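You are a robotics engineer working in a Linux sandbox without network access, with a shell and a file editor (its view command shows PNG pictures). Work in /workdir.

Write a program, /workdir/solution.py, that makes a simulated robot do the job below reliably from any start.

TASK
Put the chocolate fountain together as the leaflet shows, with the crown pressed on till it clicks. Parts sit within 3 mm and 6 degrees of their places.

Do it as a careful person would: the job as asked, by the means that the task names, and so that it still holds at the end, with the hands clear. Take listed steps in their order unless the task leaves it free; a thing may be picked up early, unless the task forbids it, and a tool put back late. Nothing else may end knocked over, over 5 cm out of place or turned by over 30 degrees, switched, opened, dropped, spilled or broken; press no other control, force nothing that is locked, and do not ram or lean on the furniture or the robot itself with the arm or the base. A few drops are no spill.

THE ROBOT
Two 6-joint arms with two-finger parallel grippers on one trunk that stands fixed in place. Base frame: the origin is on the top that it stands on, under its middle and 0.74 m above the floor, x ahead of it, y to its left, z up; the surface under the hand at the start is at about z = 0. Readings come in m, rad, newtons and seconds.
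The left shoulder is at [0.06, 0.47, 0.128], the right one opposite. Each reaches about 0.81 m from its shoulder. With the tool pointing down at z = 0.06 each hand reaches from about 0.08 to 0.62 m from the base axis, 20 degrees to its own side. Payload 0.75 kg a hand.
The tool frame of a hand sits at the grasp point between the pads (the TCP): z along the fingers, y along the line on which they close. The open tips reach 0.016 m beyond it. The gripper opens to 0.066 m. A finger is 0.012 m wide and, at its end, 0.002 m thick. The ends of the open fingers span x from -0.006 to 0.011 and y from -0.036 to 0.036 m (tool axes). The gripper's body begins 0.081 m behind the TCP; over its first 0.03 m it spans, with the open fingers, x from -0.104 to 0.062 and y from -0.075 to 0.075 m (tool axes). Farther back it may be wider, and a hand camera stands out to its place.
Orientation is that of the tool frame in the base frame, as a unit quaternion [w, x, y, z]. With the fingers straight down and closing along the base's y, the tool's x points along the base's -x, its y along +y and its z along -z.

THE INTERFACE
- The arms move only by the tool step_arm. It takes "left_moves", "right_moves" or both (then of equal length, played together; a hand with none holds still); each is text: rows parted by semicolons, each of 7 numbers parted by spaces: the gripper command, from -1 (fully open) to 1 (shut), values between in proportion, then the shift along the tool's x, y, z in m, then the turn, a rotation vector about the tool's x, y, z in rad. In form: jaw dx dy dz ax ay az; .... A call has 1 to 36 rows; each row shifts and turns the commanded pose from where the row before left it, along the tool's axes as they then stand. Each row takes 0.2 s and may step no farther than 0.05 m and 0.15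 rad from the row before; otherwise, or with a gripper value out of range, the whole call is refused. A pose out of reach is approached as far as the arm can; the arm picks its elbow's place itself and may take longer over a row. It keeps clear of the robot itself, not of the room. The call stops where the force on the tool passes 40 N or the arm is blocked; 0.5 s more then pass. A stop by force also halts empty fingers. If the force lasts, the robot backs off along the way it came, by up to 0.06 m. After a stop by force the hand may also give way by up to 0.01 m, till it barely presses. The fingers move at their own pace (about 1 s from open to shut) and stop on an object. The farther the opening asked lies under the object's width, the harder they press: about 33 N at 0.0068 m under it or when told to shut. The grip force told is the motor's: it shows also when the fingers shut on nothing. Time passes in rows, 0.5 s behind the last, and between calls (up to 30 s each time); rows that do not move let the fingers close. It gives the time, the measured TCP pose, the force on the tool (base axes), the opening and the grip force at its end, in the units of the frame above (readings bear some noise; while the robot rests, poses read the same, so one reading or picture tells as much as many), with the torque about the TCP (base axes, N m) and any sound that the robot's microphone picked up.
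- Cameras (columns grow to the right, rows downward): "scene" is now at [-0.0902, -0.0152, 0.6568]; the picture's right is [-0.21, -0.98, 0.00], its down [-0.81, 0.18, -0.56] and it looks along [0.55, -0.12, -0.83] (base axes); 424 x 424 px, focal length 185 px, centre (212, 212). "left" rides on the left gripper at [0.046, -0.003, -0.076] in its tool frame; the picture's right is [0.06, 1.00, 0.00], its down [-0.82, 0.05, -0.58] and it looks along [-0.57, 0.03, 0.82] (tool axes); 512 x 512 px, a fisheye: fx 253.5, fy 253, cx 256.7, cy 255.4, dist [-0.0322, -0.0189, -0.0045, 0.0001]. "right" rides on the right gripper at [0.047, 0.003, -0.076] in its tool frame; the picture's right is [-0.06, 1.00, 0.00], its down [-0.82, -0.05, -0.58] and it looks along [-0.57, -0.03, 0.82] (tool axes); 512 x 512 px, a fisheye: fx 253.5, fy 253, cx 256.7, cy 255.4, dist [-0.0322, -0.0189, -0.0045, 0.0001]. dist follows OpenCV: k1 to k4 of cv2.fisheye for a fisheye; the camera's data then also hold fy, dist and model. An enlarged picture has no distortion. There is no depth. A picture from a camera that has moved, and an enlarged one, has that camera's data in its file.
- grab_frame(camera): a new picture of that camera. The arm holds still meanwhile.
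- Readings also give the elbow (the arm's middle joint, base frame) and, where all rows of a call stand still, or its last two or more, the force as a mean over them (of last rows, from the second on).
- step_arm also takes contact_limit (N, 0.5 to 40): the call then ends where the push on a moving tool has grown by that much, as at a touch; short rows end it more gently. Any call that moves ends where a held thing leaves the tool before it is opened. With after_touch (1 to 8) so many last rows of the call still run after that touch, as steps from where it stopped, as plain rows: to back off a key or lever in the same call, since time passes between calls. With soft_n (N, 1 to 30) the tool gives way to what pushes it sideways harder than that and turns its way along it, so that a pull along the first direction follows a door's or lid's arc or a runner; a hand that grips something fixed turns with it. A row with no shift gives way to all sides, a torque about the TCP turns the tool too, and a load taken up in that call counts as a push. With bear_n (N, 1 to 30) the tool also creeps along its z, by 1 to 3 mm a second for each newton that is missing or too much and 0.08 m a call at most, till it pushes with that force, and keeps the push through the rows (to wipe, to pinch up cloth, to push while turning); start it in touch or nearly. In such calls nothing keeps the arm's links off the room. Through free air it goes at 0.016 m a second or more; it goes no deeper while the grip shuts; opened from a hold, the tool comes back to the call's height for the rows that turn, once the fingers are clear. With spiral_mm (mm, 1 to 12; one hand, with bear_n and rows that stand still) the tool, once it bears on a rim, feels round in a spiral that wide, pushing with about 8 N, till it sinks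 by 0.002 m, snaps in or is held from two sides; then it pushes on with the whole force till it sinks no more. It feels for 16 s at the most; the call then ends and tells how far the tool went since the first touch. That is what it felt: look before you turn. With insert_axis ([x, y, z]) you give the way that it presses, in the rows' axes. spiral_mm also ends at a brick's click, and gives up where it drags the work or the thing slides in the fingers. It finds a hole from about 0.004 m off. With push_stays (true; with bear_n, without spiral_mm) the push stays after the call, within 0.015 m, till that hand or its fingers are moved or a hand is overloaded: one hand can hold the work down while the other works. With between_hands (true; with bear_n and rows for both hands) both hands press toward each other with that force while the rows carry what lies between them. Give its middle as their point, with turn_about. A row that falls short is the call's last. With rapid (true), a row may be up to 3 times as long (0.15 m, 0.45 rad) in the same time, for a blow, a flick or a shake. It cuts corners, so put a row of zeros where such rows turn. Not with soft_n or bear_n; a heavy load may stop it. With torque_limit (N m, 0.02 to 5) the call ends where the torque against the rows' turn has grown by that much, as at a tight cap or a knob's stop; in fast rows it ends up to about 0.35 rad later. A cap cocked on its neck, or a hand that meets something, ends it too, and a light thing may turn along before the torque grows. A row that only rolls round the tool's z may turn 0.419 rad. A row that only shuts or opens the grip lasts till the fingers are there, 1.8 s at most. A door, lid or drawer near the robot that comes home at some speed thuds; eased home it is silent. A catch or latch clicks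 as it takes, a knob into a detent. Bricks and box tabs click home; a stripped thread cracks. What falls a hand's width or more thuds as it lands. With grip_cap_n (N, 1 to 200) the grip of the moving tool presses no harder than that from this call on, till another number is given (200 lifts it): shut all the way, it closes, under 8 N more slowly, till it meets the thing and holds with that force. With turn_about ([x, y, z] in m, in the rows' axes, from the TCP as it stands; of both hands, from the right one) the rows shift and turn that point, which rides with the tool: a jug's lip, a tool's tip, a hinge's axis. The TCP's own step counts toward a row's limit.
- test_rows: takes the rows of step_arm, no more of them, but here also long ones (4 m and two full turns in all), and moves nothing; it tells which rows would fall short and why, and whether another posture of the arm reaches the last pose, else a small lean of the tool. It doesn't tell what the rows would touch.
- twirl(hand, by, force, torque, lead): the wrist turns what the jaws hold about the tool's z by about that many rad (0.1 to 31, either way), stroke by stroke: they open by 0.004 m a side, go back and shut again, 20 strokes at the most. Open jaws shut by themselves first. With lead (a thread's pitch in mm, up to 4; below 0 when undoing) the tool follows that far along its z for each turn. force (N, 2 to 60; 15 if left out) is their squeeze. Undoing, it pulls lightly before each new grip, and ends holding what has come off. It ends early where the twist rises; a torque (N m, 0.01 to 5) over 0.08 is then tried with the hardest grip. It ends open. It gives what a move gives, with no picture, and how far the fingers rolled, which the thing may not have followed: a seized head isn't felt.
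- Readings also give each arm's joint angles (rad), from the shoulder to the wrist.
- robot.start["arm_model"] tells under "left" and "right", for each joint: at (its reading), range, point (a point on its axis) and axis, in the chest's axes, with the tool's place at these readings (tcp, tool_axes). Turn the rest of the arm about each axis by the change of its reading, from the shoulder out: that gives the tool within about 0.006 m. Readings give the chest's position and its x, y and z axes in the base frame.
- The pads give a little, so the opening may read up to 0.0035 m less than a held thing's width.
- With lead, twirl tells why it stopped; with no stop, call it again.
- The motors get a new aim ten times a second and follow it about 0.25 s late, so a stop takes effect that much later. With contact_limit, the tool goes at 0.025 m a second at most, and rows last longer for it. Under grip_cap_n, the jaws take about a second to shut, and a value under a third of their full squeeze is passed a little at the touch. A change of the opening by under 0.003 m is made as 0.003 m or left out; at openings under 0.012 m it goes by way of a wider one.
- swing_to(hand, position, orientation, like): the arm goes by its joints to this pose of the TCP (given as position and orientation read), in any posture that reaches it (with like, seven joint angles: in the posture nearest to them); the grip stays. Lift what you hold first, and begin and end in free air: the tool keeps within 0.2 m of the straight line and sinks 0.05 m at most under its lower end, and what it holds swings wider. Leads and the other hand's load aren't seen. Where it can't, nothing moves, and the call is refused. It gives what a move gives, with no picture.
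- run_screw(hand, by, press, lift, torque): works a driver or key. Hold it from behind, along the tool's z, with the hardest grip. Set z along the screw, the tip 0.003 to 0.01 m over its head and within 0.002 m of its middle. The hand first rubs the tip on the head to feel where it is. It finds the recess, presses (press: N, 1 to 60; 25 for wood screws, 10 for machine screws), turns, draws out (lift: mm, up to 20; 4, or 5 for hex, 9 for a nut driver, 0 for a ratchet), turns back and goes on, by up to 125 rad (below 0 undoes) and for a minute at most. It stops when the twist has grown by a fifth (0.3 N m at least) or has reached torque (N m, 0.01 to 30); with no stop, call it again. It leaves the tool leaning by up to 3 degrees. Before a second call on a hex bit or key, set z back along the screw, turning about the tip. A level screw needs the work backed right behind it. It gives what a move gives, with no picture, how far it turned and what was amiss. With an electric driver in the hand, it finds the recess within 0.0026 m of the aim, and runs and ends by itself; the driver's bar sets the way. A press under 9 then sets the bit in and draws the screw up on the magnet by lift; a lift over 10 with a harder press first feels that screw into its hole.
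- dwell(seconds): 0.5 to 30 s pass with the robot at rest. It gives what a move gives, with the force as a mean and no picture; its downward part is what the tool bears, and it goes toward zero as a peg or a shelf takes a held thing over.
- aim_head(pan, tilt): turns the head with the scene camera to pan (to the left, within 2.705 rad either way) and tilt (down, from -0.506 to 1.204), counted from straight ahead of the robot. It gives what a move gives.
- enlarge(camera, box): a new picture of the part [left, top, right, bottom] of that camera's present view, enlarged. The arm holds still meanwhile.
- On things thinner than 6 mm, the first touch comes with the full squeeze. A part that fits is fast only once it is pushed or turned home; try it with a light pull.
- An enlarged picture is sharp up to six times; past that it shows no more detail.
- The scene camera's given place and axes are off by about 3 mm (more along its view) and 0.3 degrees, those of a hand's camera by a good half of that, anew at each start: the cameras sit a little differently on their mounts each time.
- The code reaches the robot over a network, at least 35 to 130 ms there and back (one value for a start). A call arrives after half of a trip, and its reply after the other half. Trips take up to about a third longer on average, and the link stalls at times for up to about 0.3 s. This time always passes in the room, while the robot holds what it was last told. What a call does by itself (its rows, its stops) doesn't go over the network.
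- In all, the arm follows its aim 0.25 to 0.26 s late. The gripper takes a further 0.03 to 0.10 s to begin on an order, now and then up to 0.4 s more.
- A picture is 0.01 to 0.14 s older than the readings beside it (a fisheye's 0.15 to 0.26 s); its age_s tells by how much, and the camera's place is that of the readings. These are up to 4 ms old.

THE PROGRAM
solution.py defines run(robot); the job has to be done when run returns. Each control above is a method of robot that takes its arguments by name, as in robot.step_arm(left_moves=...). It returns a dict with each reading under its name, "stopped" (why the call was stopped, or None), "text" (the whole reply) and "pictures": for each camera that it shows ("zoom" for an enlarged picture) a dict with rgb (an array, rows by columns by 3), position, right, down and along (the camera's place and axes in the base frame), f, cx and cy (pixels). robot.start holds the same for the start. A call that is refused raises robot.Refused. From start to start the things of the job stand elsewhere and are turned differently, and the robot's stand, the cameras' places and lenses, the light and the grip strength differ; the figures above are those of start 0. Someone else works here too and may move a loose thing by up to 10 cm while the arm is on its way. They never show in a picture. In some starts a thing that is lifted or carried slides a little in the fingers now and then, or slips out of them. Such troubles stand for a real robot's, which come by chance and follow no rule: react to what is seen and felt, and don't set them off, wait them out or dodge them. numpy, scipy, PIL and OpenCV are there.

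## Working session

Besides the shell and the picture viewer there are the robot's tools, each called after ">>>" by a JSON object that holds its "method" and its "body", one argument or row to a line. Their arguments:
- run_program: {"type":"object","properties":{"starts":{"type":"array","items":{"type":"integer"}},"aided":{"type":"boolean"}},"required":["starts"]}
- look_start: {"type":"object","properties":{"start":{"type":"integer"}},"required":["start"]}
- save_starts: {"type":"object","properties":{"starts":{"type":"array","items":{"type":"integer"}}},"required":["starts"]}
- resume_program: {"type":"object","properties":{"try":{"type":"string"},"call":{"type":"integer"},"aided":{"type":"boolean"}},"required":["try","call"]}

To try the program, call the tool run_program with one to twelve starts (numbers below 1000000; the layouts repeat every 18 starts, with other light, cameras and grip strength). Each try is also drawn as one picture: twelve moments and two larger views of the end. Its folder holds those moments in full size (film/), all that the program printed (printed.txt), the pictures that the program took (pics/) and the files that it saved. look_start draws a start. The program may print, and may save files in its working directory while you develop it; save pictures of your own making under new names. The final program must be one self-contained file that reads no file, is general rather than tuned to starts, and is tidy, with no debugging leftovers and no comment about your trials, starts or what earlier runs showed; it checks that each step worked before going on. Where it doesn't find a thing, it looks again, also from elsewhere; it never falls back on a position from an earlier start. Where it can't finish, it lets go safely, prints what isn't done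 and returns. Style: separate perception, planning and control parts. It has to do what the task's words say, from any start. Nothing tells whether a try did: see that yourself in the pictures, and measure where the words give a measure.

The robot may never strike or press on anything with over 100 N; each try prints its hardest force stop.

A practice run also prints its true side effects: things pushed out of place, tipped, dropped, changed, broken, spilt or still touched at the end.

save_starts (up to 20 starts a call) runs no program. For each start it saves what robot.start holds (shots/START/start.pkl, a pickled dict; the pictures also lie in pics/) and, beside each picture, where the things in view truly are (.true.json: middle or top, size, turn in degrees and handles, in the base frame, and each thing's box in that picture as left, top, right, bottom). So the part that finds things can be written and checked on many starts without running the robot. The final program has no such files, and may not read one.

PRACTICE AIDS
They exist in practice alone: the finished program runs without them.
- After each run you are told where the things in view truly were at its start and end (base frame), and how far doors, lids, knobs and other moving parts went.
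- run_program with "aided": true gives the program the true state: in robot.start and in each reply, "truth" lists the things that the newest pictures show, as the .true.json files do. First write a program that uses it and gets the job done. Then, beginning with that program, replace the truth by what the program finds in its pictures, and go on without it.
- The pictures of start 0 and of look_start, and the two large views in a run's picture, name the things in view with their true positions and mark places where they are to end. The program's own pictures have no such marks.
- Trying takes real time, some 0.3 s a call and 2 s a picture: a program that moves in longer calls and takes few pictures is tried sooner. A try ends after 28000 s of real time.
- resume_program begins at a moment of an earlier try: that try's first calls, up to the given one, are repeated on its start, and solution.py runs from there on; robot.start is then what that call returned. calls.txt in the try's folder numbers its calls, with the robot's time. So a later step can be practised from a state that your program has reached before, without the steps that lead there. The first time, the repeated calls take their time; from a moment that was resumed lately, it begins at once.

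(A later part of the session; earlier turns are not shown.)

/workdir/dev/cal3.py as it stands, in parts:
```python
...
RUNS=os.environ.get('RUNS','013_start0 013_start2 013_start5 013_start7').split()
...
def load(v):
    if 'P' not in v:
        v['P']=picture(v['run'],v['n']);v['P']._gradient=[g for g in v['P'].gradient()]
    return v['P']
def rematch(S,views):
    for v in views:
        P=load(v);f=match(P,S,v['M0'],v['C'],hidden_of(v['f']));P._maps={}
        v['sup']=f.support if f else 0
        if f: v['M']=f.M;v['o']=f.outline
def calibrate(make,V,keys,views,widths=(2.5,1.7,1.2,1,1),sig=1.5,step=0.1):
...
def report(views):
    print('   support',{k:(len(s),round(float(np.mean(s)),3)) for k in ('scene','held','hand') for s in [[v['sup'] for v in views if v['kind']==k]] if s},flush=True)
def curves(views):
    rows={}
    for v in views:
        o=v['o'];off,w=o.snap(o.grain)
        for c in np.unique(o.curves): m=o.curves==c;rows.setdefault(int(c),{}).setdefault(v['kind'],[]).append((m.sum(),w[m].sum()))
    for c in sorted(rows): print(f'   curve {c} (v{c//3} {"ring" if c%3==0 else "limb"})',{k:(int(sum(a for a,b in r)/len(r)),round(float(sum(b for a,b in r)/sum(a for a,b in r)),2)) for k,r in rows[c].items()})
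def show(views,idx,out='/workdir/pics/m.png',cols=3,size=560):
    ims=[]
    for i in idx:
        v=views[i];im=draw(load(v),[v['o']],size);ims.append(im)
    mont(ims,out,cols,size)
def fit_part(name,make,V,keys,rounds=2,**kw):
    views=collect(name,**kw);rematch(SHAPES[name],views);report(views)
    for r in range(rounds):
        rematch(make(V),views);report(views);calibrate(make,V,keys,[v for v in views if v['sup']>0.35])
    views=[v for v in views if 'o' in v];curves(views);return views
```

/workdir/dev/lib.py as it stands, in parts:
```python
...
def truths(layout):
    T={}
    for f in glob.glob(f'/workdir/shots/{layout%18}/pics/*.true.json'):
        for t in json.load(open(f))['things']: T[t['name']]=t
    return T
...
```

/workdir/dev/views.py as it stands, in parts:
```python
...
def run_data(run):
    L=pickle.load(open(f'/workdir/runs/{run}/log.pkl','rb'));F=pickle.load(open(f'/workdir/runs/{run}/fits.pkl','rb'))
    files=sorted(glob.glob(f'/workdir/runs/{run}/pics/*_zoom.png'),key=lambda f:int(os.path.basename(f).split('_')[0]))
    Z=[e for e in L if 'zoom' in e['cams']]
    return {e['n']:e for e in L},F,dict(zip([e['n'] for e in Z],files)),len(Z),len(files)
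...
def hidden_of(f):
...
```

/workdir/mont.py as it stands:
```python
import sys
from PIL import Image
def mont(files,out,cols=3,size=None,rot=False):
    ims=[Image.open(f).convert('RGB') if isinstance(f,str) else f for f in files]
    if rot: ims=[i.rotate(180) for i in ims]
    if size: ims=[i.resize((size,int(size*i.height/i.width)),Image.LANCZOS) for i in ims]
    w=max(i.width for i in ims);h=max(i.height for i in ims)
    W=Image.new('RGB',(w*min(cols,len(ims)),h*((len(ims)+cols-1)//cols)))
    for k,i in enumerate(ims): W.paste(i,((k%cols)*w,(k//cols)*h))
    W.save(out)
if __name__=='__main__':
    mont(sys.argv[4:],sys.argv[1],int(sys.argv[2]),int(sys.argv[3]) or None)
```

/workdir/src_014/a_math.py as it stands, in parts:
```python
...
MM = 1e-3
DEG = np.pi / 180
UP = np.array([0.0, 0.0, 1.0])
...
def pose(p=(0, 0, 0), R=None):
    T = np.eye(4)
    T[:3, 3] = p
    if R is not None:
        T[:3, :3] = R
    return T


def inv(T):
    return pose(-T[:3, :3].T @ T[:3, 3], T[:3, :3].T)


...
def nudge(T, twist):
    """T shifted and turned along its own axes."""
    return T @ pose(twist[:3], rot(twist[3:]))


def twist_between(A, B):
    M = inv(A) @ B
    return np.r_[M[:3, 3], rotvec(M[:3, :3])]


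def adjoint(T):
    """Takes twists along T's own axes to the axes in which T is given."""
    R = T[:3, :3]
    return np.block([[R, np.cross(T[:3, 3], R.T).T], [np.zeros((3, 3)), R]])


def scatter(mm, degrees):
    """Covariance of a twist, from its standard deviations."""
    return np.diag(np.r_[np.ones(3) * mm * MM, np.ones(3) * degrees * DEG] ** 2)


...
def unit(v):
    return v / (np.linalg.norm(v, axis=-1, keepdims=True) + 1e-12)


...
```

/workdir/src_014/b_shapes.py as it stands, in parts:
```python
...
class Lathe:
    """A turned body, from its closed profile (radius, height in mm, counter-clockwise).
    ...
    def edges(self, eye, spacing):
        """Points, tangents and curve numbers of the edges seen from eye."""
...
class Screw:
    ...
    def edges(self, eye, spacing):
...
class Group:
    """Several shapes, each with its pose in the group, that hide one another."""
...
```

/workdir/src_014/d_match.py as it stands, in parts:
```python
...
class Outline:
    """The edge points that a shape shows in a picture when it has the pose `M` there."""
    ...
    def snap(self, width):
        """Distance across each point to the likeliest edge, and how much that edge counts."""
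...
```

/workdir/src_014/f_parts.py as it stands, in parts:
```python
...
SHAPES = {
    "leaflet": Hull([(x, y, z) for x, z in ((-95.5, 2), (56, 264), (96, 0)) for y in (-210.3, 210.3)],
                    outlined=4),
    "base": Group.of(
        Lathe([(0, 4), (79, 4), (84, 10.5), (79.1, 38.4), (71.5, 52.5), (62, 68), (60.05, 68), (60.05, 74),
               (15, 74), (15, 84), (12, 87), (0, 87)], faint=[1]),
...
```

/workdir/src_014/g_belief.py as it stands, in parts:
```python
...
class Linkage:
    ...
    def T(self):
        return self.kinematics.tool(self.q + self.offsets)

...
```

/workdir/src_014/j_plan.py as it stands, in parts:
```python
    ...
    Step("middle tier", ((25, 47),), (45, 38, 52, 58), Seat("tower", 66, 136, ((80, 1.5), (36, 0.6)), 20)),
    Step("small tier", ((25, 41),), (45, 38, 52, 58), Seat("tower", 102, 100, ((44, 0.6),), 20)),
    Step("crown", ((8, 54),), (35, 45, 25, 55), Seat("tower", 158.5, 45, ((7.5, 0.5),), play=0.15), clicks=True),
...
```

View /workdir/pics/m.png

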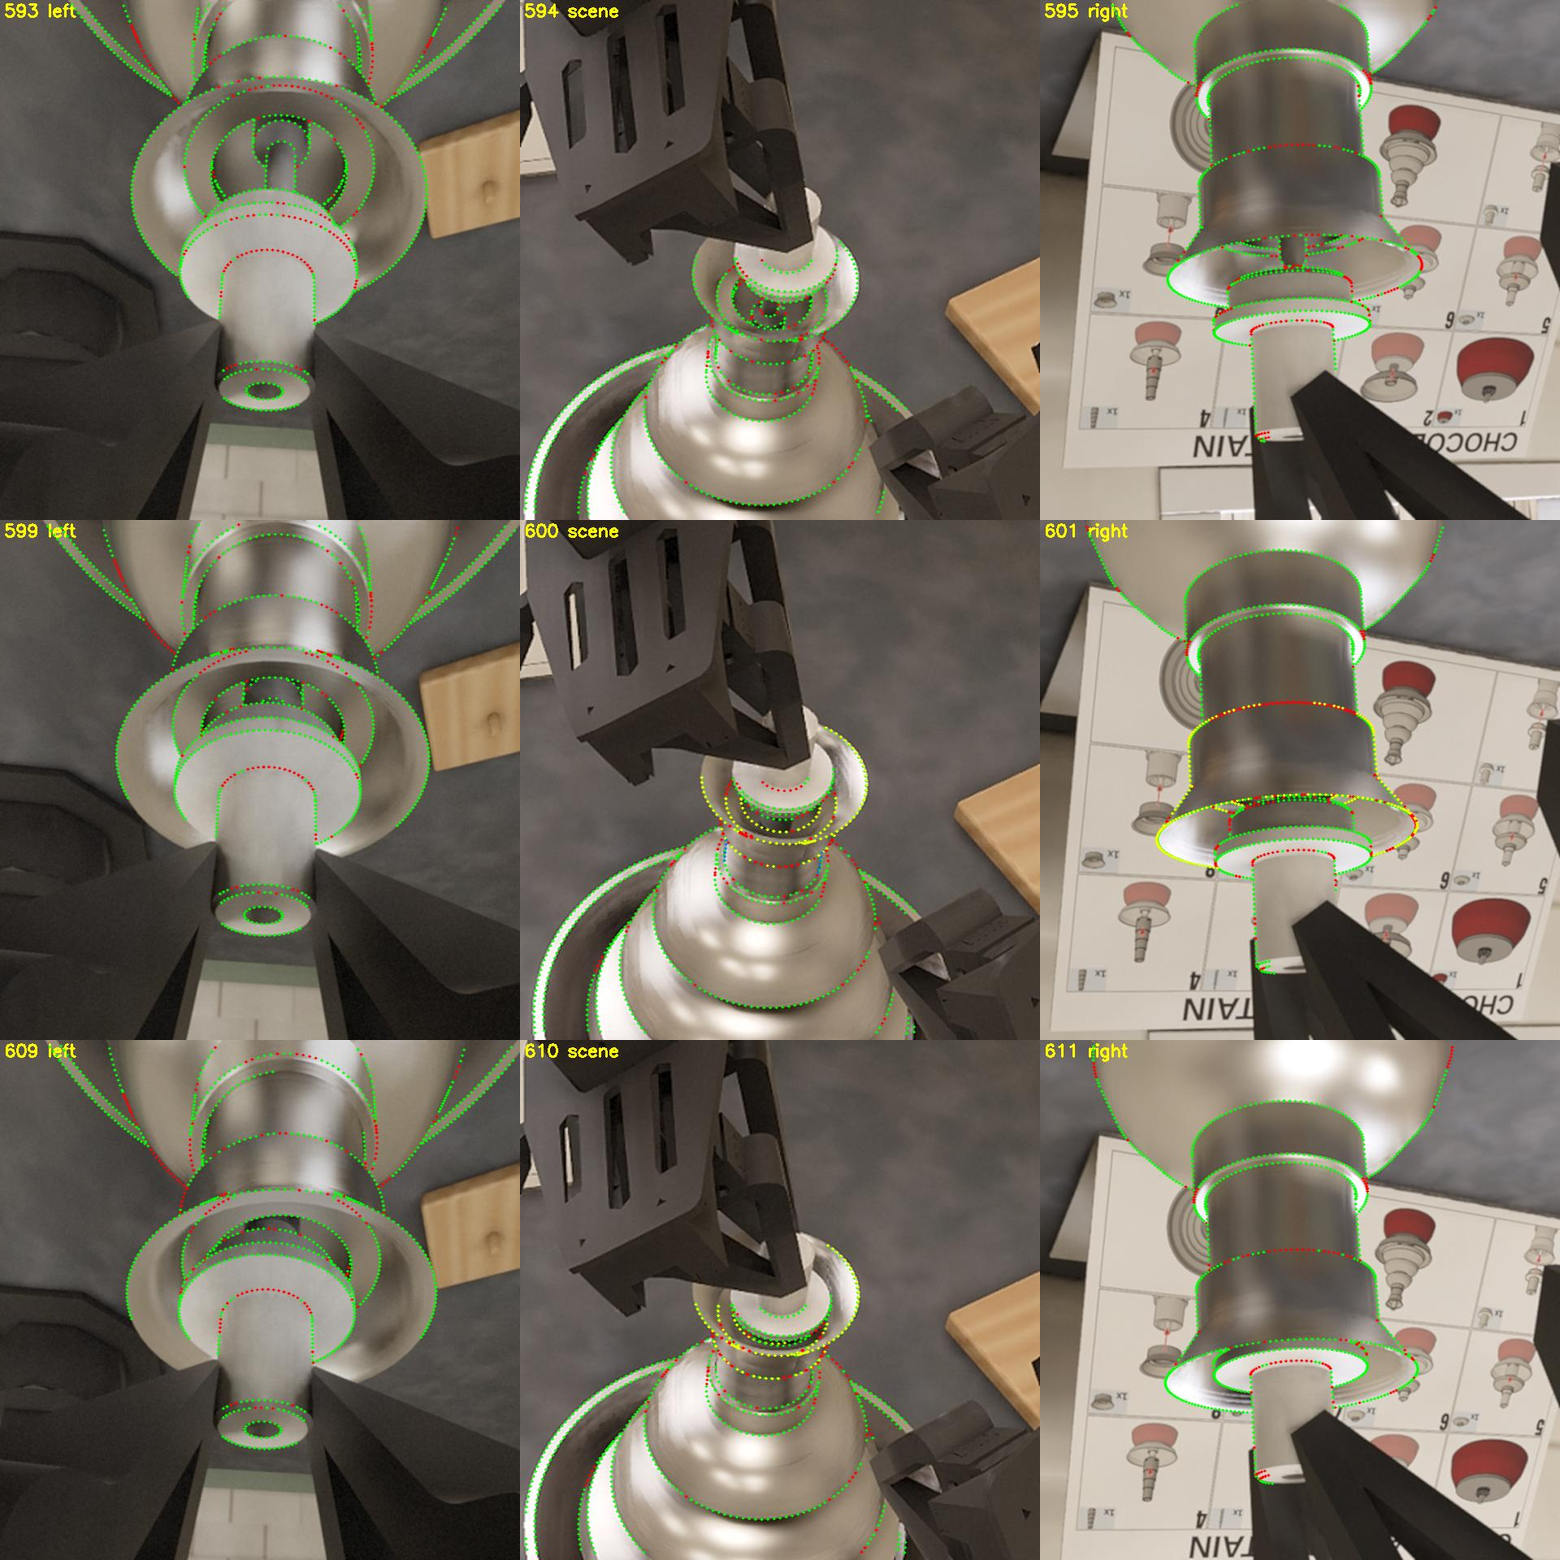

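```bash
cd /workdir/dev; cat cal3.py; cat c_crown.py; cat views.py
```

```text
from views import *
from scipy.spatial import cKDTree
RUNS=os.environ.get('RUNS','013_start0 013_start2 013_start5 013_start7').split()
def collect(name,per=30,least=0.3,scale=1.5,nmax=520):
    out=[]
    for run in RUNS:
        L,F,files,*_=run_data(run);c={}
        for f in F:
            if f['name']==name and f['n'] in files and f['support']>least and not f['jolt'] and f['n']<nmax:
                cam=L[f['n']]['cams']['zoom']
                if cam['f']/np.linalg.norm(f['M'][:3,3])/1e3>scale: c.setdefault((f['camera']=='scene',f['held']==f['camera']+' tool'),[]).append(f)
        for k,fs in c.items():
            m=per//2 if k!=(False,False) else per
            for i in sorted(set(np.linspace(0,len(fs)-1,min(m,len(fs))).astype(int))):
                f=fs[i];out.append(dict(run=run,n=f['n'],f=f,kind='scene' if k[0] else 'held' if k[1] else 'hand',M=f['M'],M0=f['M'],C=scatter(2.5,[1,1,3 if name in('auger','base') else .01])))
    return out
def load(v):
    if 'P' not in v:
        v['P']=picture(v['run'],v['n']);v['P']._gradient=[g for g in v['P'].gradient()]
    return v['P']
def rematch(S,views):
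    for v in views:
        P=load(v);f=match(P,S,v['M0'],v['C'],hidden_of(v['f']));P._maps={}
        v['sup']=f.support if f else 0
        if f: v['M']=f.M;v['o']=f.outline
def calibrate(make,V,keys,views,widths=(2.5,1.7,1.2,1,1),sig=1.5,step=0.1):
    V0=dict(V);n=len(keys)
    for w in widths:
        S=make(V);Sp=[make({**V,k:V[k]+step}) for k in keys];H=np.eye(n)/sig**2;g=np.array([V0[k]-V[k] for k in keys])/sig**2;keepv=[]
        for v in views:
            o=Outline(load(v),S,v['M'],hidden_of(v['f']),gap=4,most=900)
            if len(o)<12: continue
            off,worth=o.snap(w*o.grain);eye=inv(v['M'])[:3,3];Gm=np.zeros((len(o),n));sp=max(4/o.scale,0.4*MM)
            for i,s in enumerate(Sp):
                p,t,c=s.edges(eye,sp)
                if not len(p): continue
                d,j=cKDTree(np.c_[p,c]).query(np.c_[o.points,o.curves]);D=p[j]-o.points;tm=unit(t[j]+o.tangents*np.sign((t[j]*o.tangents).sum(1))[:,None]);D-=tm*(D*tm).sum(1)[:,None]
                Gm[:,i]=np.where(d<1.2*sp+2*step*MM,(o.across[:,:3]*D).sum(1)/step,0)
            pc=np.bincount(o.curves,worth)[o.curves]*o.gap;W=worth*o.gap/(20+pc/10)/(0.4**2+(0.05e-3*o.fineness)**2+1.5**2*o.crowded)
            J=o.across;pr=np.linalg.inv(v['C']+np.eye(6)*1e-9);A=J.T@(J*W[:,None])+pr;B=J.T@(Gm*W[:,None]);b=J.T@(W*off)-pr@twist_between(v['M0'],v['M'])
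            Ai=np.linalg.inv(A);H+=Gm.T@(Gm*W[:,None])-B.T@Ai@B;g+=Gm.T@(W*off)-B.T@Ai@b;keepv.append((v,Ai,B,b));v['sup']=o.snap(o.grain)[1].mean();v['o']=o
        dv=np.linalg.solve(H,g)
        for k,d in zip(keys,dv): V[k]+=d
        for v,Ai,B,b in keepv: v['M']=nudge(v['M'],Ai@(b-B@dv))
    sd=np.sqrt(np.diag(np.linalg.inv(H)))
    print(' '.join(f'{k}={V[k]:.2f}({s:.2f})' for k,s in zip(keys,sd)));report(views)
def report(views):
    print('   support',{k:(len(s),round(float(np.mean(s)),3)) for k in ('scene','held','hand') for s in [[v['sup'] for v in views if v['kind']==k]] if s},flush=True)
def curves(views):
    rows={}
    for v in views:
        o=v['o'];off,w=o.snap(o.grain)
        for c in np.unique(o.curves): m=o.curves==c;rows.setdefault(int(c),{}).setdefault(v['kind'],[]).append((m.sum(),w[m].sum()))
    for c in sorted(rows): print(f'   curve {c} (v{c//3} {"ring" if c%3==0 else "limb"})',{k:(int(sum(a for a,b in r)/len(r)),round(float(sum(b for a,b in r)/sum(a for a,b in r)),2)) for k,r in rows[c].items()})
def show(views,idx,out='/workdir/pics/m.png',cols=3,size=560):
    ims=[]
    for i in idx:
        v=views[i];im=draw(load(v),[v['o']],size);ims.append(im)
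    mont(ims,out,cols,size)
def fit_part(name,make,V,keys,rounds=2,**kw):
    views=collect(name,**kw);rematch(SHAPES[name],views);report(views)
    for r in range(rounds):
        rematch(make(V),views);report(views);calibrate(make,V,keys,[v for v in views if v['sup']>0.35])
    views=[v for v in views if 'o' in v];curves(views);return views
from cal3 import *
V=dict(bore=17.5,wall=20.4,wz=11,rin=27,fr=19.15,fz=10.2,hole=13.8,uz=7,rz=21.9)
def make(v): return Lathe([(v['bore'],0),(v['wall'],0),(v['wall'],v['wz']),(28,v['rz']),(28,22),(v['rin'],22),(v['fr'],v['fz']),(v['hole'],v['fz']),(v['hole'],v['uz']),(v['bore'],v['uz'])],faint=[3,5])
views=fit_part('crown',make,V,[k for k in V if k!='rz'],per=20,nmax=486)
h=[i for i,v in enumerate(views) if v['kind']!='scene'];show(views,h[::max(len(h)//9,1)][:9],'/workdir/pics/m3.png')
from lib import *
import functools
@functools.lru_cache(None)
def run_data(run):
    L=pickle.load(open(f'/workdir/runs/{run}/log.pkl','rb'));F=pickle.load(open(f'/workdir/runs/{run}/fits.pkl','rb'))
    files=sorted(glob.glob(f'/workdir/runs/{run}/pics/*_zoom.png'),key=lambda f:int(os.path.basename(f).split('_')[0]))
    Z=[e for e in L if 'zoom' in e['cams']]
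    return {e['n']:e for e in L},F,dict(zip([e['n'] for e in Z],files)),len(Z),len(files)
def picture(run,n):
    L,F,files,*_=run_data(run);d=dict(L[n]['cams']['zoom']);d['rgb']=np.array(Image.open(files[n]).convert('RGB'));return Picture(d)
def hidden_of(f):
    hulls=[(h,inv(T)) for hand,(T0,gap) in f['tools'].items() for h,T in gripper(T0,gap) if not (h is HAND_CAMERA and hand==f['camera'])]
    shapes=[(SHAPES[o],inv(M)) for o,M in f['others'].items() if o!=f['name']]
    def test(points):
        lifted,result=points-1.5*MM*unit(points),np.zeros(len(points),bool)
        for hull,B in hulls: result|=hull.hides(B[:3,3],apply(B,lifted),margin=2.5*MM)
        for shape,B in shapes: result|=shape.hides(B[:3,3],apply(B,lifted))
        return result
    return test
if __name__=='__main__':
    run=sys.argv[1];print(run_data(run)[3:])
    mont([Image.fromarray((255*(picture(run,int(n)).rgb/255.)**.7).astype(np.uint8)) for n in sys.argv[4:]],'/workdir/pics/m.png',int(sys.argv[2]),int(sys.argv[3]))
```

```bash
cd /workdir/dev; grep -h -A12 '"auger guide"' ../shots/0/pics/*scene.true.json | tr -d ' \n' | cut -c1-400; echo; cat > c_guide.py <<'E'
from cal3 import *
V=dict(mouth=4.95,foot=12.6,spig=13.63,cz=1,f0=7.75,f1=10.35,neck=8.92,nz=33.1,top=8.05,hole=3.23,mz=3)
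def make(v): return Lathe([(v['mouth'],0),(v['foot'],0),(v['spig'],v['cz']),(v['spig'],v['f0']),(17,v['f0']),(17,v['f1']),(v['neck'],v['f1']),(v['neck'],v['nz']),(v['top'],34),(v['hole'],34),(v['hole'],v['mz'])])
views=fit_part('guide',make,V,[k for k in V if k not in('mz','mouth')],per=14,nmax=900)
h=[i for i,v in enumerate(views) if v['kind']!='scene'];show(views,h[::max(len(h)//9,1)][:9],'/workdir/pics/m3.png',size=500)
E
export RUNS="014_start1 014_start3 014_start4 014_start5 014_start6 014_start8" OPENBLAS_NUM_THREADS=1; time python c_guide.py
```

```text
{"time_s":0.0,"things":[{"name":"fountainbase","centre":[0.235,-0.082,0.052],"size":[0.168,0.168,0.103],"yaw":-52.0,"tilt":0,"foot_top_z":[0.0,0.103],"box":[190,214,233,256]},{"name":"basin","centre":[0.34,0.171,0.018],"size":[0.184,0.184,0.035],"yaw":90.0,"tilt":0,"foot_top_z":[0.0,0.035],"box":[119,203,167,243]},{"name":"auger","centre":[0.499,-0.214,0.098],"size":[0.026,0.026,0.168],"yaw":-74.0

   support {'scene': (42, 0.724), 'held': (42, 0.586), 'hand': (66, 0.644)}
   support {'scene': (42, 0.724), 'held': (42, 0.586), 'hand': (66, 0.644)}
foot=12.14(0.05) spig=13.69(0.01) cz=1.46(0.02) f0=7.99(0.01) f1=10.52(0.01) neck=8.97(0.00) nz=32.98(0.01) top=7.99(0.01) hole=3.39(0.01)
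   support {'scene': (42, 0.719), 'held': (42, 0.619), 'hand': (66, 0.695)}
   support {'scene': (42, 0.719), 'held': (42, 0.619), 'hand': (66, 0.694)}
foot=12.14(0.05) spig=13.69(0.01) cz=1.46(0.02) f0=7.99(0.01) f1=10.52(0.01) neck=8.98(0.00) nz=32.98(0.01) top=7.99(0.01) hole=3.39(0.01)
   support {'scene': (42, 0.718), 'held': (42, 0.619), 'hand': (66, 0.695)}
   curve 3 (v1 ring) {'hand': (27, 0.61), 'scene': (3, 0.5), 'held': (19, 0.66)}
   curve 4 (v1 limb) {'hand': (2, 0.66), 'scene': (2, 0.87), 'held': (2, 0.78)}
   curve 5 (v1 limb) {'hand': (2, 0.64), 'scene': (2, 0.88), 'held': (2, 0.69)}
   curve 6 (v2 ring) {'hand': (59, 0.79), 'held': (43, 0.7), 'scene': (18, 0.67)}
   curve 7 (v2 limb) {'hand': (4, 0.64), 'held': (1, 0.56)}
   curve 8 (v2 limb) {'hand': (4, 0.51), 'held': (1, 0.65)}
   curve 12 (v4 ring) {'hand': (80, 0.72), 'held': (56, 0.66), 'scene': (28, 0.71)}
   curve 13 (v4 limb) {'hand': (4, 0.76), 'held': (3, 0.81), 'scene': (1, 0.93)}
   curve 14 (v4 limb) {'hand': (4, 0.75), 'held': (3, 0.83), 'scene': (1, 0.91)}
   curve 15 (v5 ring) {'hand': (130, 0.84), 'held': (77, 0.64), 'scene': (40, 0.81)}
   curve 18 (v6 ring) {'hand': (41, 0.13), 'held': (33, 0.08), 'scene': (11, 0.53)}
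   curve 19 (v6 limb) {'hand': (33, 0.67), 'held': (8, 0.51), 'scene': (11, 0.65)}
   curve 20 (v6 limb) {'hand': (31, 0.67), 'held': (9, 0.56), 'scene': (12, 0.64)}
   curve 21 (v7 ring) {'hand': (61, 0.86), 'held': (18, 0.58), 'scene': (25, 0.87)}
   curve 22 (v7 limb) {'hand': (2, 0.89), 'scene': (1, 0.87)}
   curve 23 (v7 limb) {'hand': (3, 0.9), 'scene': (1, 0.93)}
   curve 24 (v8 ring) {'hand': (86, 0.72), 'held': (36, 0.8), 'scene': (26, 0.48)}
   curve 27 (v9 ring) {'hand': (47, 0.92), 'held': (26, 0.85), 'scene': (12, 0.89)}
real	3m21.941s
user	3m19.688s
sys	0m2.184s
```

```bash
cd /workdir/dev; cat > c_crown2.py <<'E'
import cal3
from cal3 import *
V=dict(bore=18.3,wall=20.45,wz=11.4,rout=28,top=22.2,rin=27.5,fr=19.1,fz=11,hole=13.9,uz=8,bz=0,tz=102)
GUIDE=Lathe([(4.95, 0), (12.2, 0), (13.7, 1.5), (13.7, 8), (17, 8), (17, 10.5), (9, 10.5),(9, 33), (8, 34), (3.4, 34), (3.4, 3)],faint=[6])
SHAPES['guide']=GUIDE
def crown(v): return Lathe([(v['bore'],v['bz']),(v['wall'],v['bz']),(v['wall'],v['wz']),(v['rout'],v['top']-.1),(v['rout'],v['top']),(v['rin'],v['top']),(v['fr'],v['fz']),(v['hole'],v['fz']),(v['hole'],v['uz']),(17.6,v['uz'])],faint=[3,5])
def make(v): return Group([(crown(v),pose()),(SHAPES['tower'],pose(-158*MM*UP)),(SHAPES['small tier'],pose((v['tz']-158)*MM*UP))])
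views=[]
for run in RUNS:
    L,F,files,*_=run_data(run);click=[n for n,e in L.items() if e['reply'].get('heard')][-1]
    fs=[f for f in F if f['name']=='crown' and f['n']>click and f['n'] in files and not f['jolt'] and f['support']>.4]
    for kind in ('scene','left','right'):
        g=[f for f in fs if f['camera']==kind]
        for i in sorted(set(np.linspace(0,len(g)-1,min(5,len(g))).astype(int))):
            f=dict(g[i]);f['others']={k:M for k,M in f['others'].items() if k not in('tower','small tier')}
            views.append(dict(run=run,n=f['n'],f=f,kind='scene' if kind=='scene' else 'hand',M=f['M'],M0=f['M'],C=scatter(2.5,[1,1,.01])))
for r in range(2):
    rematch(make(V),views);report(views);calibrate(make,V,[k for k in V if k not in('uz','tz')],[v for v in views if v['sup']>0.35])
views=[v for v in views if 'o' in v];curves(views)
h=[i for i,v in enumerate(views) if v['kind']!='scene'];show(views,h[::max(len(h)//6,1)][:6],'/workdir/pics/m3.png',size=640)
E
export RUNS="014_start1 014_start3 014_start4 014_start5 014_start6 014_start8" OPENBLAS_NUM_THREADS=1; time python c_crown2.py
```

```text
   support {'scene': (30, 0.556), 'hand': (60, 0.551)}
bore=18.30(1.50) wall=20.75(0.01) wz=11.66(0.03) rout=28.49(0.01) top=22.69(0.02) rin=27.50(1.50) fr=19.43(0.01) fz=11.19(0.02) hole=14.11(0.01) bz=0.16(0.02)
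   support {'scene': (30, 0.616), 'hand': (60, 0.618)}
   support {'scene': (30, 0.614), 'hand': (60, 0.619)}
bore=18.30(1.50) wall=20.75(0.01) wz=11.67(0.03) rout=28.50(0.01) top=22.70(0.02) rin=27.50(1.50) fr=19.44(0.01) fz=11.20(0.02) hole=14.11(0.01) bz=0.16(0.02)
   support {'scene': (30, 0.616), 'hand': (60, 0.618)}
   curve 3 (v1 ring) {'scene': (36, 0.49), 'hand': (61, 0.49)}
   curve 4 (v1 limb) {'hand': (10, 0.7), 'scene': (2, 0.35)}
   curve 5 (v1 limb) {'hand': (10, 0.75), 'scene': (2, 0.26)}
   curve 7 (v2 limb) {'scene': (7, 0.71), 'hand': (17, 0.46)}
   curve 8 (v2 limb) {'scene': (7, 0.47), 'hand': (17, 0.46)}
   curve 12 (v4 ring) {'scene': (77, 0.83), 'hand': (174, 0.76)}
   curve 18 (v6 ring) {'scene': (42, 0.53), 'hand': (72, 0.58)}
   curve 21 (v7 ring) {'scene': (38, 0.81), 'hand': (52, 0.73)}
   curve 24 (v8 ring) {'scene': (17, 0.26), 'hand': (33, 0.29)}
   curve 131 (v43 limb) {'scene': (7, 0.46), 'hand': (14, 0.65)}
   curve 132 (v44 ring) {'scene': (7, 0.65), 'hand': (14, 0.58)}
   curve 139 (v46 limb) {'scene': (17, 0.22), 'hand': (34, 0.23)}
   curve 203 (v67 limb) {'scene': (78, 0.66), 'hand': (27, 0.52)}
   curve 204 (v68 ring) {'scene': (6, 0.49), 'hand': (9, 0.5)}
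   curve 205 (v68 limb) {'scene': (6, 0.51), 'hand': (9, 0.47)}
   curve 206 (v68 limb) {'scene': (24, 0.6), 'hand': (37, 0.54)}
   curve 207 (v69 ring) {'hand': (10, 0.66)}
   curve 208 (v69 limb) {'hand': (10, 0.8)}
   curve 209 (v69 limb) {'hand': (21, 0.68)}
   curve 212 (v70 limb) {'scene': (36, 0.75), 'hand': (43, 0.71)}
   curve 213 (v71 ring) {'scene': (7, 0.34), 'hand': (11, 0.53)}
   curve 214 (v71 limb) {'scene': (7, 0.33), 'hand': (11, 0.56)}
   curve 215 (v71 limb) {'scene': (47, 0.57), 'hand': (53, 0.58)}
   curve 216 (v72 ring) {'hand': (1, 0.26)}
   curve 217 (v72 limb) {'hand': (1, 0.21)}
   curve 221 (v73 limb) {'scene': (37, 0.51), 'hand': (43, 0.61)}
   curve 224 (v74 limb) {'hand': (1, 0.36)}
real	3m18.910s
user	3m17.039s
sys	0m1.624s
```

View /workdir/pics/m3.png

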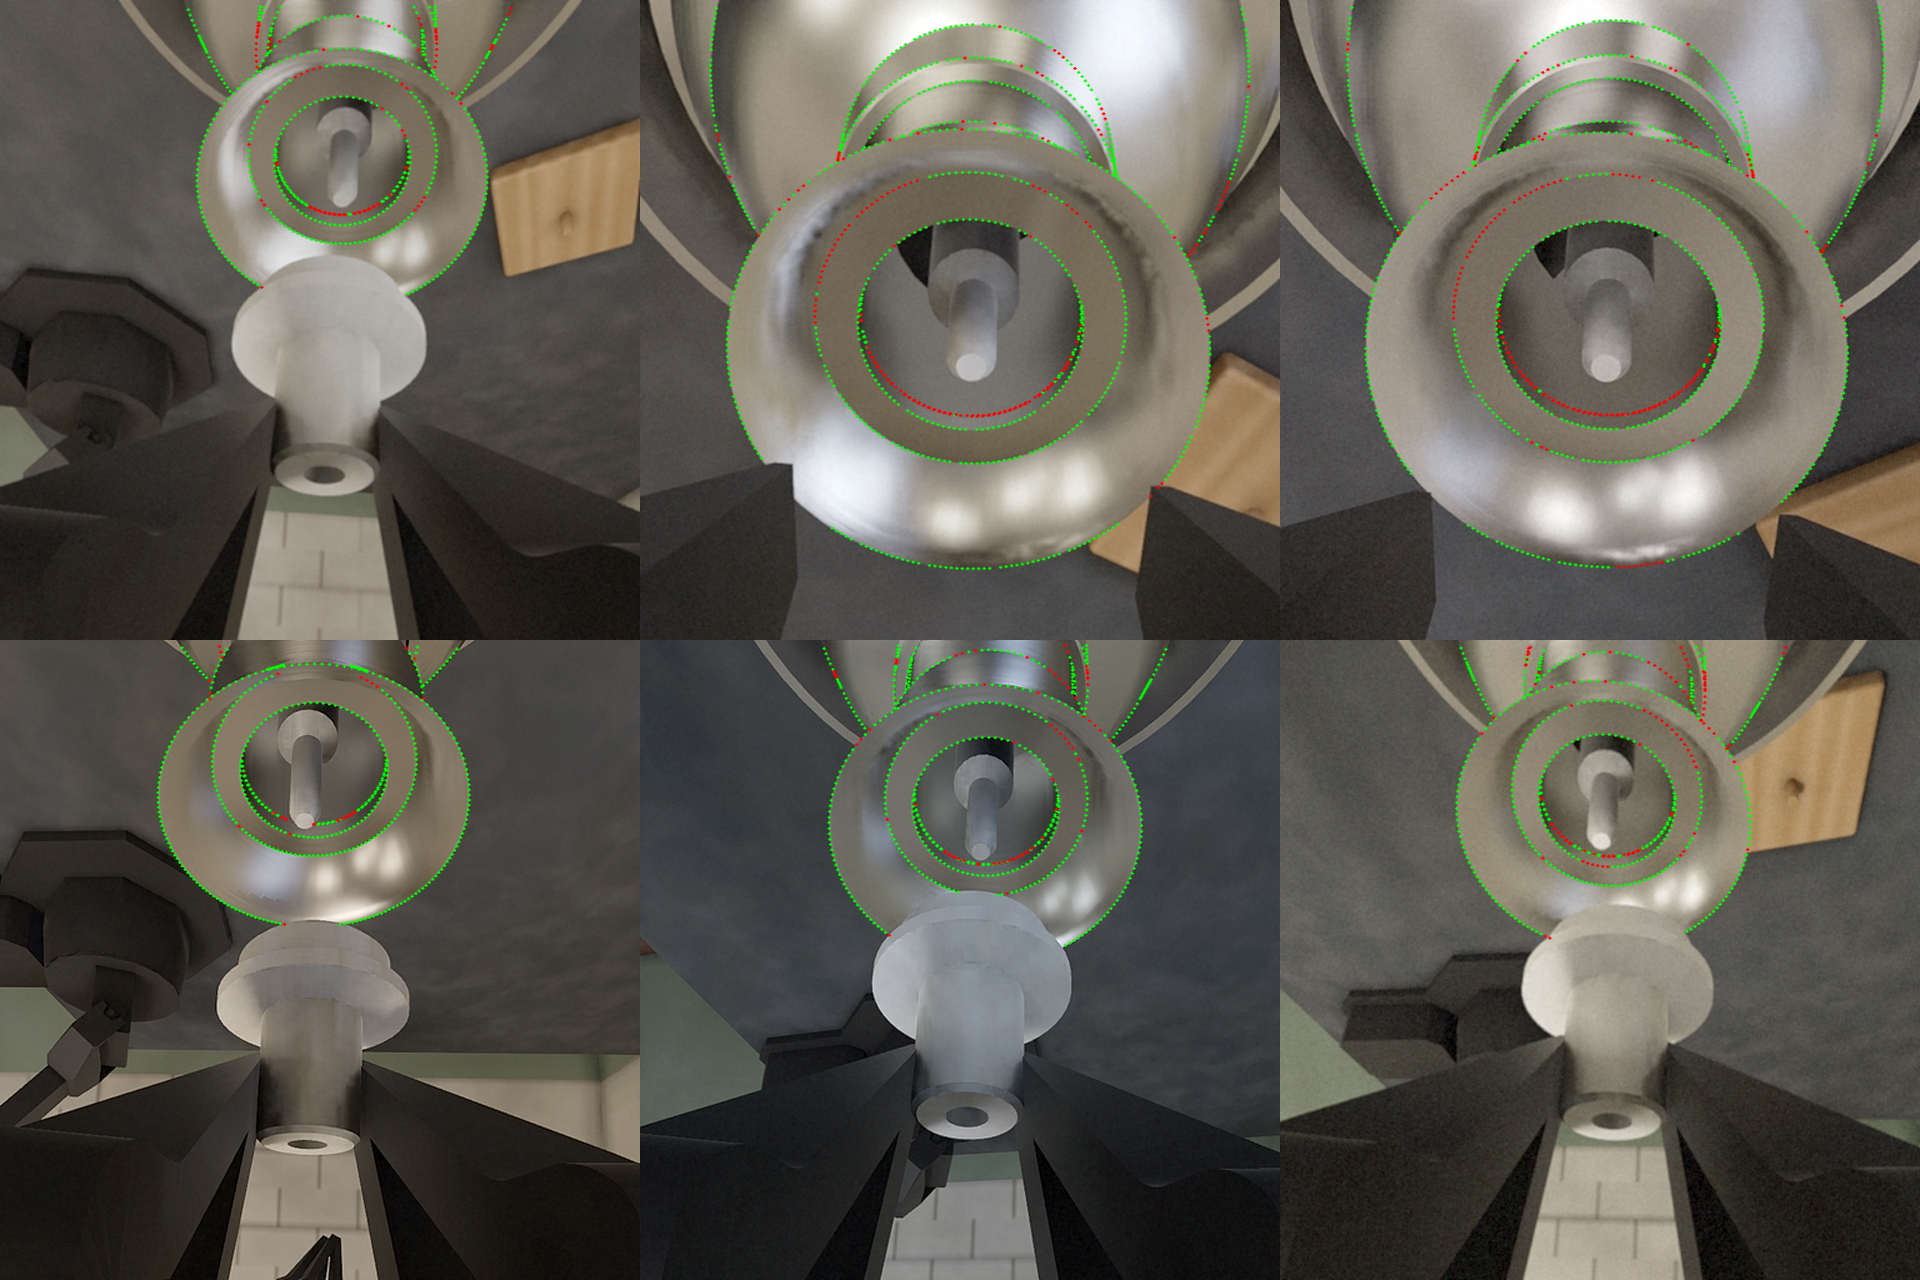

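```bash
cd /workdir/dev; cat c_tier.py c_tower.py; python - <<'E'
from lib import *
for n,t in truths(0).items(): print(n,t['size'],t['foot_top_z'])
E
```

```text
from cal3 import *
name=sys.argv[1]+' tier';rim,knee,collar,bore={'large':(70,47,26.5,23.9),'middle':(56,38.5,23.5,20.9),'small':(43,30.5,20.5,17.9)}[sys.argv[1]]
V=dict(r1=rim-3.6,z1=10,knee=knee,kz=18.6,collar=collar,cz=22,c=.5,bore=bore,bz=20)
def make(v): return Lathe([(rim-2,0),(rim,0),(v['r1'],v['z1']),(v['knee'],v['kz']),(v['collar'],v['cz']),(v['collar'],35-v['c']),(v['collar']-v['c'],35),(v['bore'],35),(v['bore'],v['bz']),(knee,16),(rim-5.5,9)],faint=[6])
views=fit_part(name,make,V,list(V),per=16,nmax=486,rounds=1)
h=[i for i,v in enumerate(views) if v['kind']!='scene'];show(views,h[::max(len(h)//6,1)][:6],f'/workdir/pics/m_{sys.argv[1]}.png')
from cal3 import *
V=dict(r0=26.4,z0=50,r1=23.4,z1=86,r2=20.4,z2=122,r3=17.4,c=0.7,ct=0.7,bore=13.8)
def make(v): return Lathe([(20.4,0),(v['r0'],0),(v['r0'],v['z0']-v['c']),(v['r0']-v['c'],v['z0']),(v['r1'],v['z0']),(v['r1'],v['z1']-v['c']),(v['r1']-v['c'],v['z1']),(v['r2'],v['z1']),(v['r2'],v['z2']-v['c']),(v['r2']-v['c'],v['z2']),(v['r3'],v['z2']),(v['r3'],166-v['ct']),(v['r3']-v['ct'],166),(v['bore'],166),(v['bore'],25),(20.4,15)],faint=[3,6,9,12])
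views=fit_part('tower',make,V,list(V),per=16,nmax=486)
h=[i for i,v in enumerate(views) if v['kind']!='scene'];show(views,h[::max(len(h)//6,1)][:6],'/workdir/pics/m4.png')
fountain base [0.168, 0.168, 0.103] [0.0, 0.103]
basin [0.184, 0.184, 0.035] [0.0, 0.035]
auger [0.026, 0.026, 0.168] [0.014, 0.182]
tower [0.053, 0.053, 0.166] [0.0, 0.166]
large tier [0.14, 0.14, 0.035] [0.0, 0.035]
middle tier [0.112, 0.112, 0.035] [0.0, 0.035]
small tier [0.086, 0.086, 0.035] [0.0, 0.035]
auger guide [0.034, 0.032, 0.034] [0.0, 0.034]
crown [0.056, 0.056, 0.022] [0.0, 0.022]
drying peg [0.09, 0.09, 0.029] [0.0, 0.029]
leaflet [0.42, 0.193, 0.265] [0.0, 0.265]
```

```bash
cd /workdir/dev; cat > cal4.py <<'E'
from cal3 import *
def tierv(v): return Lathe([(v['rim']-2,0),(v['rim'],0),(v['r1'],v['z1']),(v['knee'],v['kz']),(v['collar'],v['cz']),(v['collar'],v['top']-.5),(v['collar']-.5,v['top']),(v['bore'],v['top']),(v['bore'],20.6),(v['knee'],15.5),(v['rim']-5.5,9)],faint=[6])
def TV(rim,collar): return dict(rim=rim,r1=rim-4,z1=10,knee=(rim+collar)/2,kz=18,collar=collar,cz=22,top=35,bore=collar-2.6,dz=0)
def crown(v): return Lathe([(18.3,v['bz']),(v['wall'],v['bz']),(v['wall'],v['wz']),(v['rout'],v['top']-.1),(v['rout'],v['top']),(v['rout']-.5,v['top']),(v['fr'],v['fz']),(v['hole'],v['fz']),(v['hole'],8),(17.6,8)],faint=[3,5,8])
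def guide(v): k=v['k']/17;return Lathe(k*np.array([(4.95, 0), (12.2, 0), (13.7, 1.5), (13.7, 8), (17, 8), (17, 10.5), (9, 10.5),(9, 33), (8, 34), (3.4, 34), (3.4, 3)]),faint=[6])
def tower(v): c=.7;return Lathe([(20.4,0),(v['r0'],0),(v['r0'],50-c),(v['r0']-c,50),(v['r1'],50),(v['r1'],86-c),(v['r1']-c,86),(v['r2'],86),(v['r2'],122-c),(v['r2']-c,122),(v['r3'],122),(v['r3'],165.2),(v['r3']-.77,166),(v['bore'],166),(v['bore'],25),(20.4,15)],faint=[3,6,9,12])
def basin(v): return Lathe([(15.2,0),(61,0),(v['kr'],16),(v['rim'],v['top']),(v['rin'],v['top']),(80,17),(60,2.1),(18.67,2.1),(18.67,13.5),(17.3,14.9),(15.2,14.9)],faint=[0])
PARTS={'basin':(basin,dict(kr=83.3,rim=92,rin=87.95,top=35,dz=0),-3,1.0),
 'tower':(tower,dict(r0=26.45,r1=23.42,r2=20.42,r3=17.42,bore=14,dz=0),0,.01),
 'large tier':(tierv,TV(70,26.42),30,.35),'middle tier':(tierv,TV(56,23.42),66,.35),'small tier':(tierv,TV(43,20.42),102,.35),
 'crown':(crown,dict(wall=20.75,wz=11.6,rout=28.5,top=22.7,fr=19.4,fz=11.2,hole=14.1,bz=0,dz=0),158,.15),'guide':(guide,dict(k=17,dz=0),161,.2)}
KEYS=[(p,k) for p,(m,V,z,s) in PARTS.items() for k in V if (p,k) not in (('tower','dz'),('crown','dz'),('basin','top'))]
def gather(runs,per=36):
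    views=[]
    for run in runs:
        L,F,files,*_=run_data(run);click=[n for n,e in L.items() if e['reply'].get('heard')][-1]
        done={l.split('RESULT ')[1].split(' [')[0]:int(l[1:l.index(']')]) for l in open(f'/workdir/runs/{run}/trace.txt') if 'RESULT' in l and 'pressed' not in l};done['crown']=click+4
        byn={}
        for f in F:
            if not f['jolt'] and f['n'] in files and f['name'] in PARTS and f['name']!='basin' and f['n']>=done[f['name']]-2 and f['support']>.4: byn[f['n']]=f
        fs=list(byn.values());fs=[f for f in fs if sum(f['n']>=done[p]-2 for p in PARTS)>2]
        for i in sorted(set(np.linspace(0,len(fs)-1,per).astype(int))):
            f=fs[i];parts=[p for p in PARTS if f['n']>=done[p]-2];M=f['M']@pose(-UP*PARTS[f['name']][2]*MM)
            views.append(dict(run=run,n=f['n'],f=f,parts=parts,M=M,M0=M,off={p:np.zeros(2) for p in parts},kind='scene' if f['camera']=='scene' else 'hand'))
    return views
def solve(views,widths=(2.5,1.7,1.2,1,1),step=.1):
    V0={p:dict(PARTS[p][1]) for p in PARTS};n=len(KEYS);sig=np.array([.3 if k=='dz' else 1. for p,k in KEYS])
    for w in widths:
        S={p:m(V) for p,(m,V,z,s) in PARTS.items()};Sp=[PARTS[p][0]({**PARTS[p][1],k:PARTS[p][1][k]+step}) for p,k in KEYS];SHAPES.update(S)
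        H=np.diag(1/sig**2);g=np.array([V0[p][k]-PARTS[p][1][k] for p,k in KEYS])/sig**2;keep=[];sup={}
        for v in views:
            P=load(v);m=6+2*len(v['parts']);rel={p:pose(np.r_[v['off'][p],(PARTS[p][2]+PARTS[p][1]['dz'])*MM]) for p in v['parts']}
            pr=np.r_[np.full(3,1/(4*MM)**2),np.full(2,1/(1.5*DEG)**2),1e8,np.repeat([1/(PARTS[p][3]*MM)**2 for p in v['parts']],2)]
            A=np.diag(pr);b=-pr*np.r_[twist_between(v['M0'],v['M']),np.concatenate([v['off'][p] for p in v['parts']])];B=np.zeros((m,n));v['os']=[]
            for j,p in enumerate(v['parts']):
                f=dict(v['f'],name=p,others={**v['f']['others'],**{q:v['M']@rel[q] for q in v['parts']}});M=v['M']@rel[p]
                o=Outline(P,S[p],M,hidden_of(f),gap=5,most=600)
                if len(o)<12: continue
                off,worth=o.snap(w*o.grain);eye=inv(M)[:3,3];Gm=np.zeros((len(o),n));sp=max(5/o.scale,0.4*MM);v['os'].append(o)
                for i,(q,k) in enumerate(KEYS):
                    if q!=p: continue
                    if k=='dz': Gm[:,i]=o.across[:,2]*MM;continue
                    pt,t,c=Sp[i].edges(eye,sp)
                    if not len(pt): continue
                    d,jj=cKDTree(np.c_[pt,c]).query(np.c_[o.points,o.curves]);D=pt[jj]-o.points;tm=unit(t[jj]+o.tangents*np.sign((t[jj]*o.tangents).sum(1))[:,None]);D-=tm*(D*tm).sum(1)[:,None]
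                    Gm[:,i]=np.where(d<1.2*sp+2*step*MM,(o.across[:,:3]*D).sum(1)/step,0)
                pc=np.bincount(o.curves,worth)[o.curves]*o.gap;W=worth*o.gap/(20+pc/10)/(0.4**2+(0.05e-3*o.fineness)**2+1.5**2*o.crowded)
                J=np.zeros((len(o),m));J[:,:6]=o.across@adjoint(inv(rel[p]));J[:,6+2*j:8+2*j]=o.across[:,:2]
                A+=J.T@(J*W[:,None]);b+=J.T@(W*off);B+=J.T@(Gm*W[:,None]);H+=Gm.T@(Gm*W[:,None]);g+=Gm.T@(W*off);sup.setdefault(p,[]).append(o.snap(o.grain)[1].mean())
            Ai=np.linalg.inv(A);H-=B.T@Ai@B;g-=B.T@Ai@b;keep.append((v,Ai,B,b))
        dv=np.linalg.solve(H,g)
        for (p,k),d in zip(KEYS,dv): PARTS[p][1][k]+=d
        for v,Ai,B,b in keep:
            x=Ai@(b-B@dv);v['M']=nudge(v['M'],x[:6])
            for j,p in enumerate(v['parts']): v['off'][p]=v['off'][p]+x[6+2*j:8+2*j]
        print(w,{p:round(float(np.mean(s)),3) for p,s in sup.items()},flush=True)
    sd=dict(zip(KEYS,np.sqrt(np.diag(np.linalg.inv(H)))))
    for p in PARTS: print(p,' '.join(f"{k}={x:.2f}({sd.get((p,k),0):.2f})" for k,x in PARTS[p][1].items()))
if __name__=='__main__':
    views=gather(sys.argv[1:]);print(len(views));solve(views,(2.5,1.7,1.2,1,1,1))
E
export OPENBLAS_NUM_THREADS=1; (time python cal4.py 014_start1 014_start3 014_start4 > /tmp/a.txt 2>&1 &  python cal4.py 014_start5 014_start6 014_start8 > /tmp/b.txt 2>&1; wait); cat /tmp/a.txt /tmp/b.txt
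```

```text
108
2.5 {'basin': 0.331, 'tower': 0.535, 'large tier': 0.662, 'middle tier': 0.672, 'small tier': 0.499, 'crown': 0.4, 'guide': 0.61}
1.7 {'basin': 0.822, 'tower': 0.57, 'large tier': 0.749, 'middle tier': 0.717, 'small tier': 0.608, 'crown': 0.622, 'guide': 0.692}
1.2 {'basin': 0.846, 'tower': 0.583, 'large tier': 0.757, 'middle tier': 0.723, 'small tier': 0.617, 'crown': 0.656, 'guide': 0.741}
1 {'basin': 0.846, 'tower': 0.591, 'large tier': 0.758, 'middle tier': 0.724, 'small tier': 0.619, 'crown': 0.656, 'guide': 0.741}
1 {'basin': 0.853, 'tower': 0.596, 'large tier': 0.758, 'middle tier': 0.725, 'small tier': 0.619, 'crown': 0.657, 'guide': 0.743}
1 {'basin': 0.847, 'tower': 0.598, 'large tier': 0.757, 'middle tier': 0.726, 'small tier': 0.619, 'crown': 0.657, 'guide': 0.743}
basin kr=83.75(0.06) rim=92.59(0.04) rin=88.54(0.04) top=35.00(0.00) dz=0.64(0.08)
tower r0=26.45(1.00) r1=23.45(0.03) r2=20.43(0.02) r3=17.39(0.01) bore=14.06(0.02) dz=0.00(0.00)
large tier rim=69.72(0.03) r1=65.83(0.03) z1=10.19(0.05) knee=48.21(1.00) kz=18.00(1.00) collar=26.40(0.03) cz=22.07(0.07) top=35.00(0.06) bore=23.90(0.04) dz=0.24(0.07)
middle tier rim=55.76(0.03) r1=51.83(0.09) z1=9.86(0.17) knee=39.71(1.00) kz=18.00(1.00) collar=23.37(0.03) cz=21.80(0.10) top=34.63(0.09) bore=20.79(0.04) dz=0.27(0.08)
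small tier rim=42.80(0.02) r1=38.85(0.05) z1=9.72(0.08) knee=31.88(0.14) kz=17.70(0.14) collar=20.37(0.01) cz=21.93(0.03) top=34.83(0.03) bore=17.85(0.01) dz=0.11(0.07)
crown wall=20.66(0.02) wz=11.34(0.08) rout=28.40(0.02) top=22.48(0.06) fr=19.37(0.02) fz=10.99(0.06) hole=14.05(0.02) bz=0.00(0.06) dz=0.00(0.00)
guide k=16.93(0.02) dz=0.08(0.12)
108
2.5 {'basin': 0.422, 'tower': 0.535, 'large tier': 0.629, 'middle tier': 0.629, 'small tier': 0.483, 'crown': 0.394, 'guide': 0.672}
1.7 {'basin': 0.816, 'tower': 0.583, 'large tier': 0.731, 'middle tier': 0.687, 'small tier': 0.578, 'crown': 0.61, 'guide': 0.727}
1.2 {'basin': 0.828, 'tower': 0.593, 'large tier': 0.733, 'middle tier': 0.696, 'small tier': 0.595, 'crown': 0.646, 'guide': 0.729}
1 {'basin': 0.83, 'tower': 0.597, 'large tier': 0.731, 'middle tier': 0.7, 'small tier': 0.599, 'crown': 0.653, 'guide': 0.73}
1 {'basin': 0.832, 'tower': 0.597, 'large tier': 0.734, 'middle tier': 0.702, 'small tier': 0.6, 'crown': 0.654, 'guide': 0.732}
1 {'basin': 0.833, 'tower': 0.599, 'large tier': 0.734, 'middle tier': 0.701, 'small tier': 0.6, 'crown': 0.655, 'guide': 0.733}
basin kr=83.73(0.05) rim=92.59(0.04) rin=88.62(0.04) top=35.00(0.00) dz=0.54(0.07)
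tower r0=26.45(1.00) r1=23.46(0.03) r2=20.44(0.02) r3=17.40(0.01) bore=14.09(0.02) dz=0.00(0.00)
large tier rim=69.68(0.03) r1=65.75(0.03) z1=10.06(0.04) knee=48.21(1.00) kz=18.00(1.00) collar=26.33(0.03) cz=21.94(0.07) top=34.80(0.06) bore=23.80(0.03) dz=0.50(0.06)
middle tier rim=55.77(0.03) r1=51.76(0.07) z1=10.01(0.12) knee=39.76(0.82) kz=17.92(0.54) collar=23.35(0.02) cz=21.92(0.06) top=34.86(0.05) bore=20.85(0.03) dz=0.30(0.07)
small tier rim=42.79(0.02) r1=38.87(0.05) z1=9.73(0.09) knee=31.74(0.16) kz=17.82(0.15) collar=20.39(0.01) cz=21.94(0.04) top=34.82(0.04) bore=17.87(0.01) dz=0.17(0.06)
crown wall=20.70(0.02) wz=11.43(0.09) rout=28.40(0.02) top=22.38(0.06) fr=19.38(0.02) fz=10.92(0.06) hole=14.08(0.02) bz=-0.07(0.07) dz=0.00(0.00)
guide k=16.91(0.03) dz=-0.18(0.13)
real	1m8.275s
user	1m6.096s
sys	0m0.599s
```

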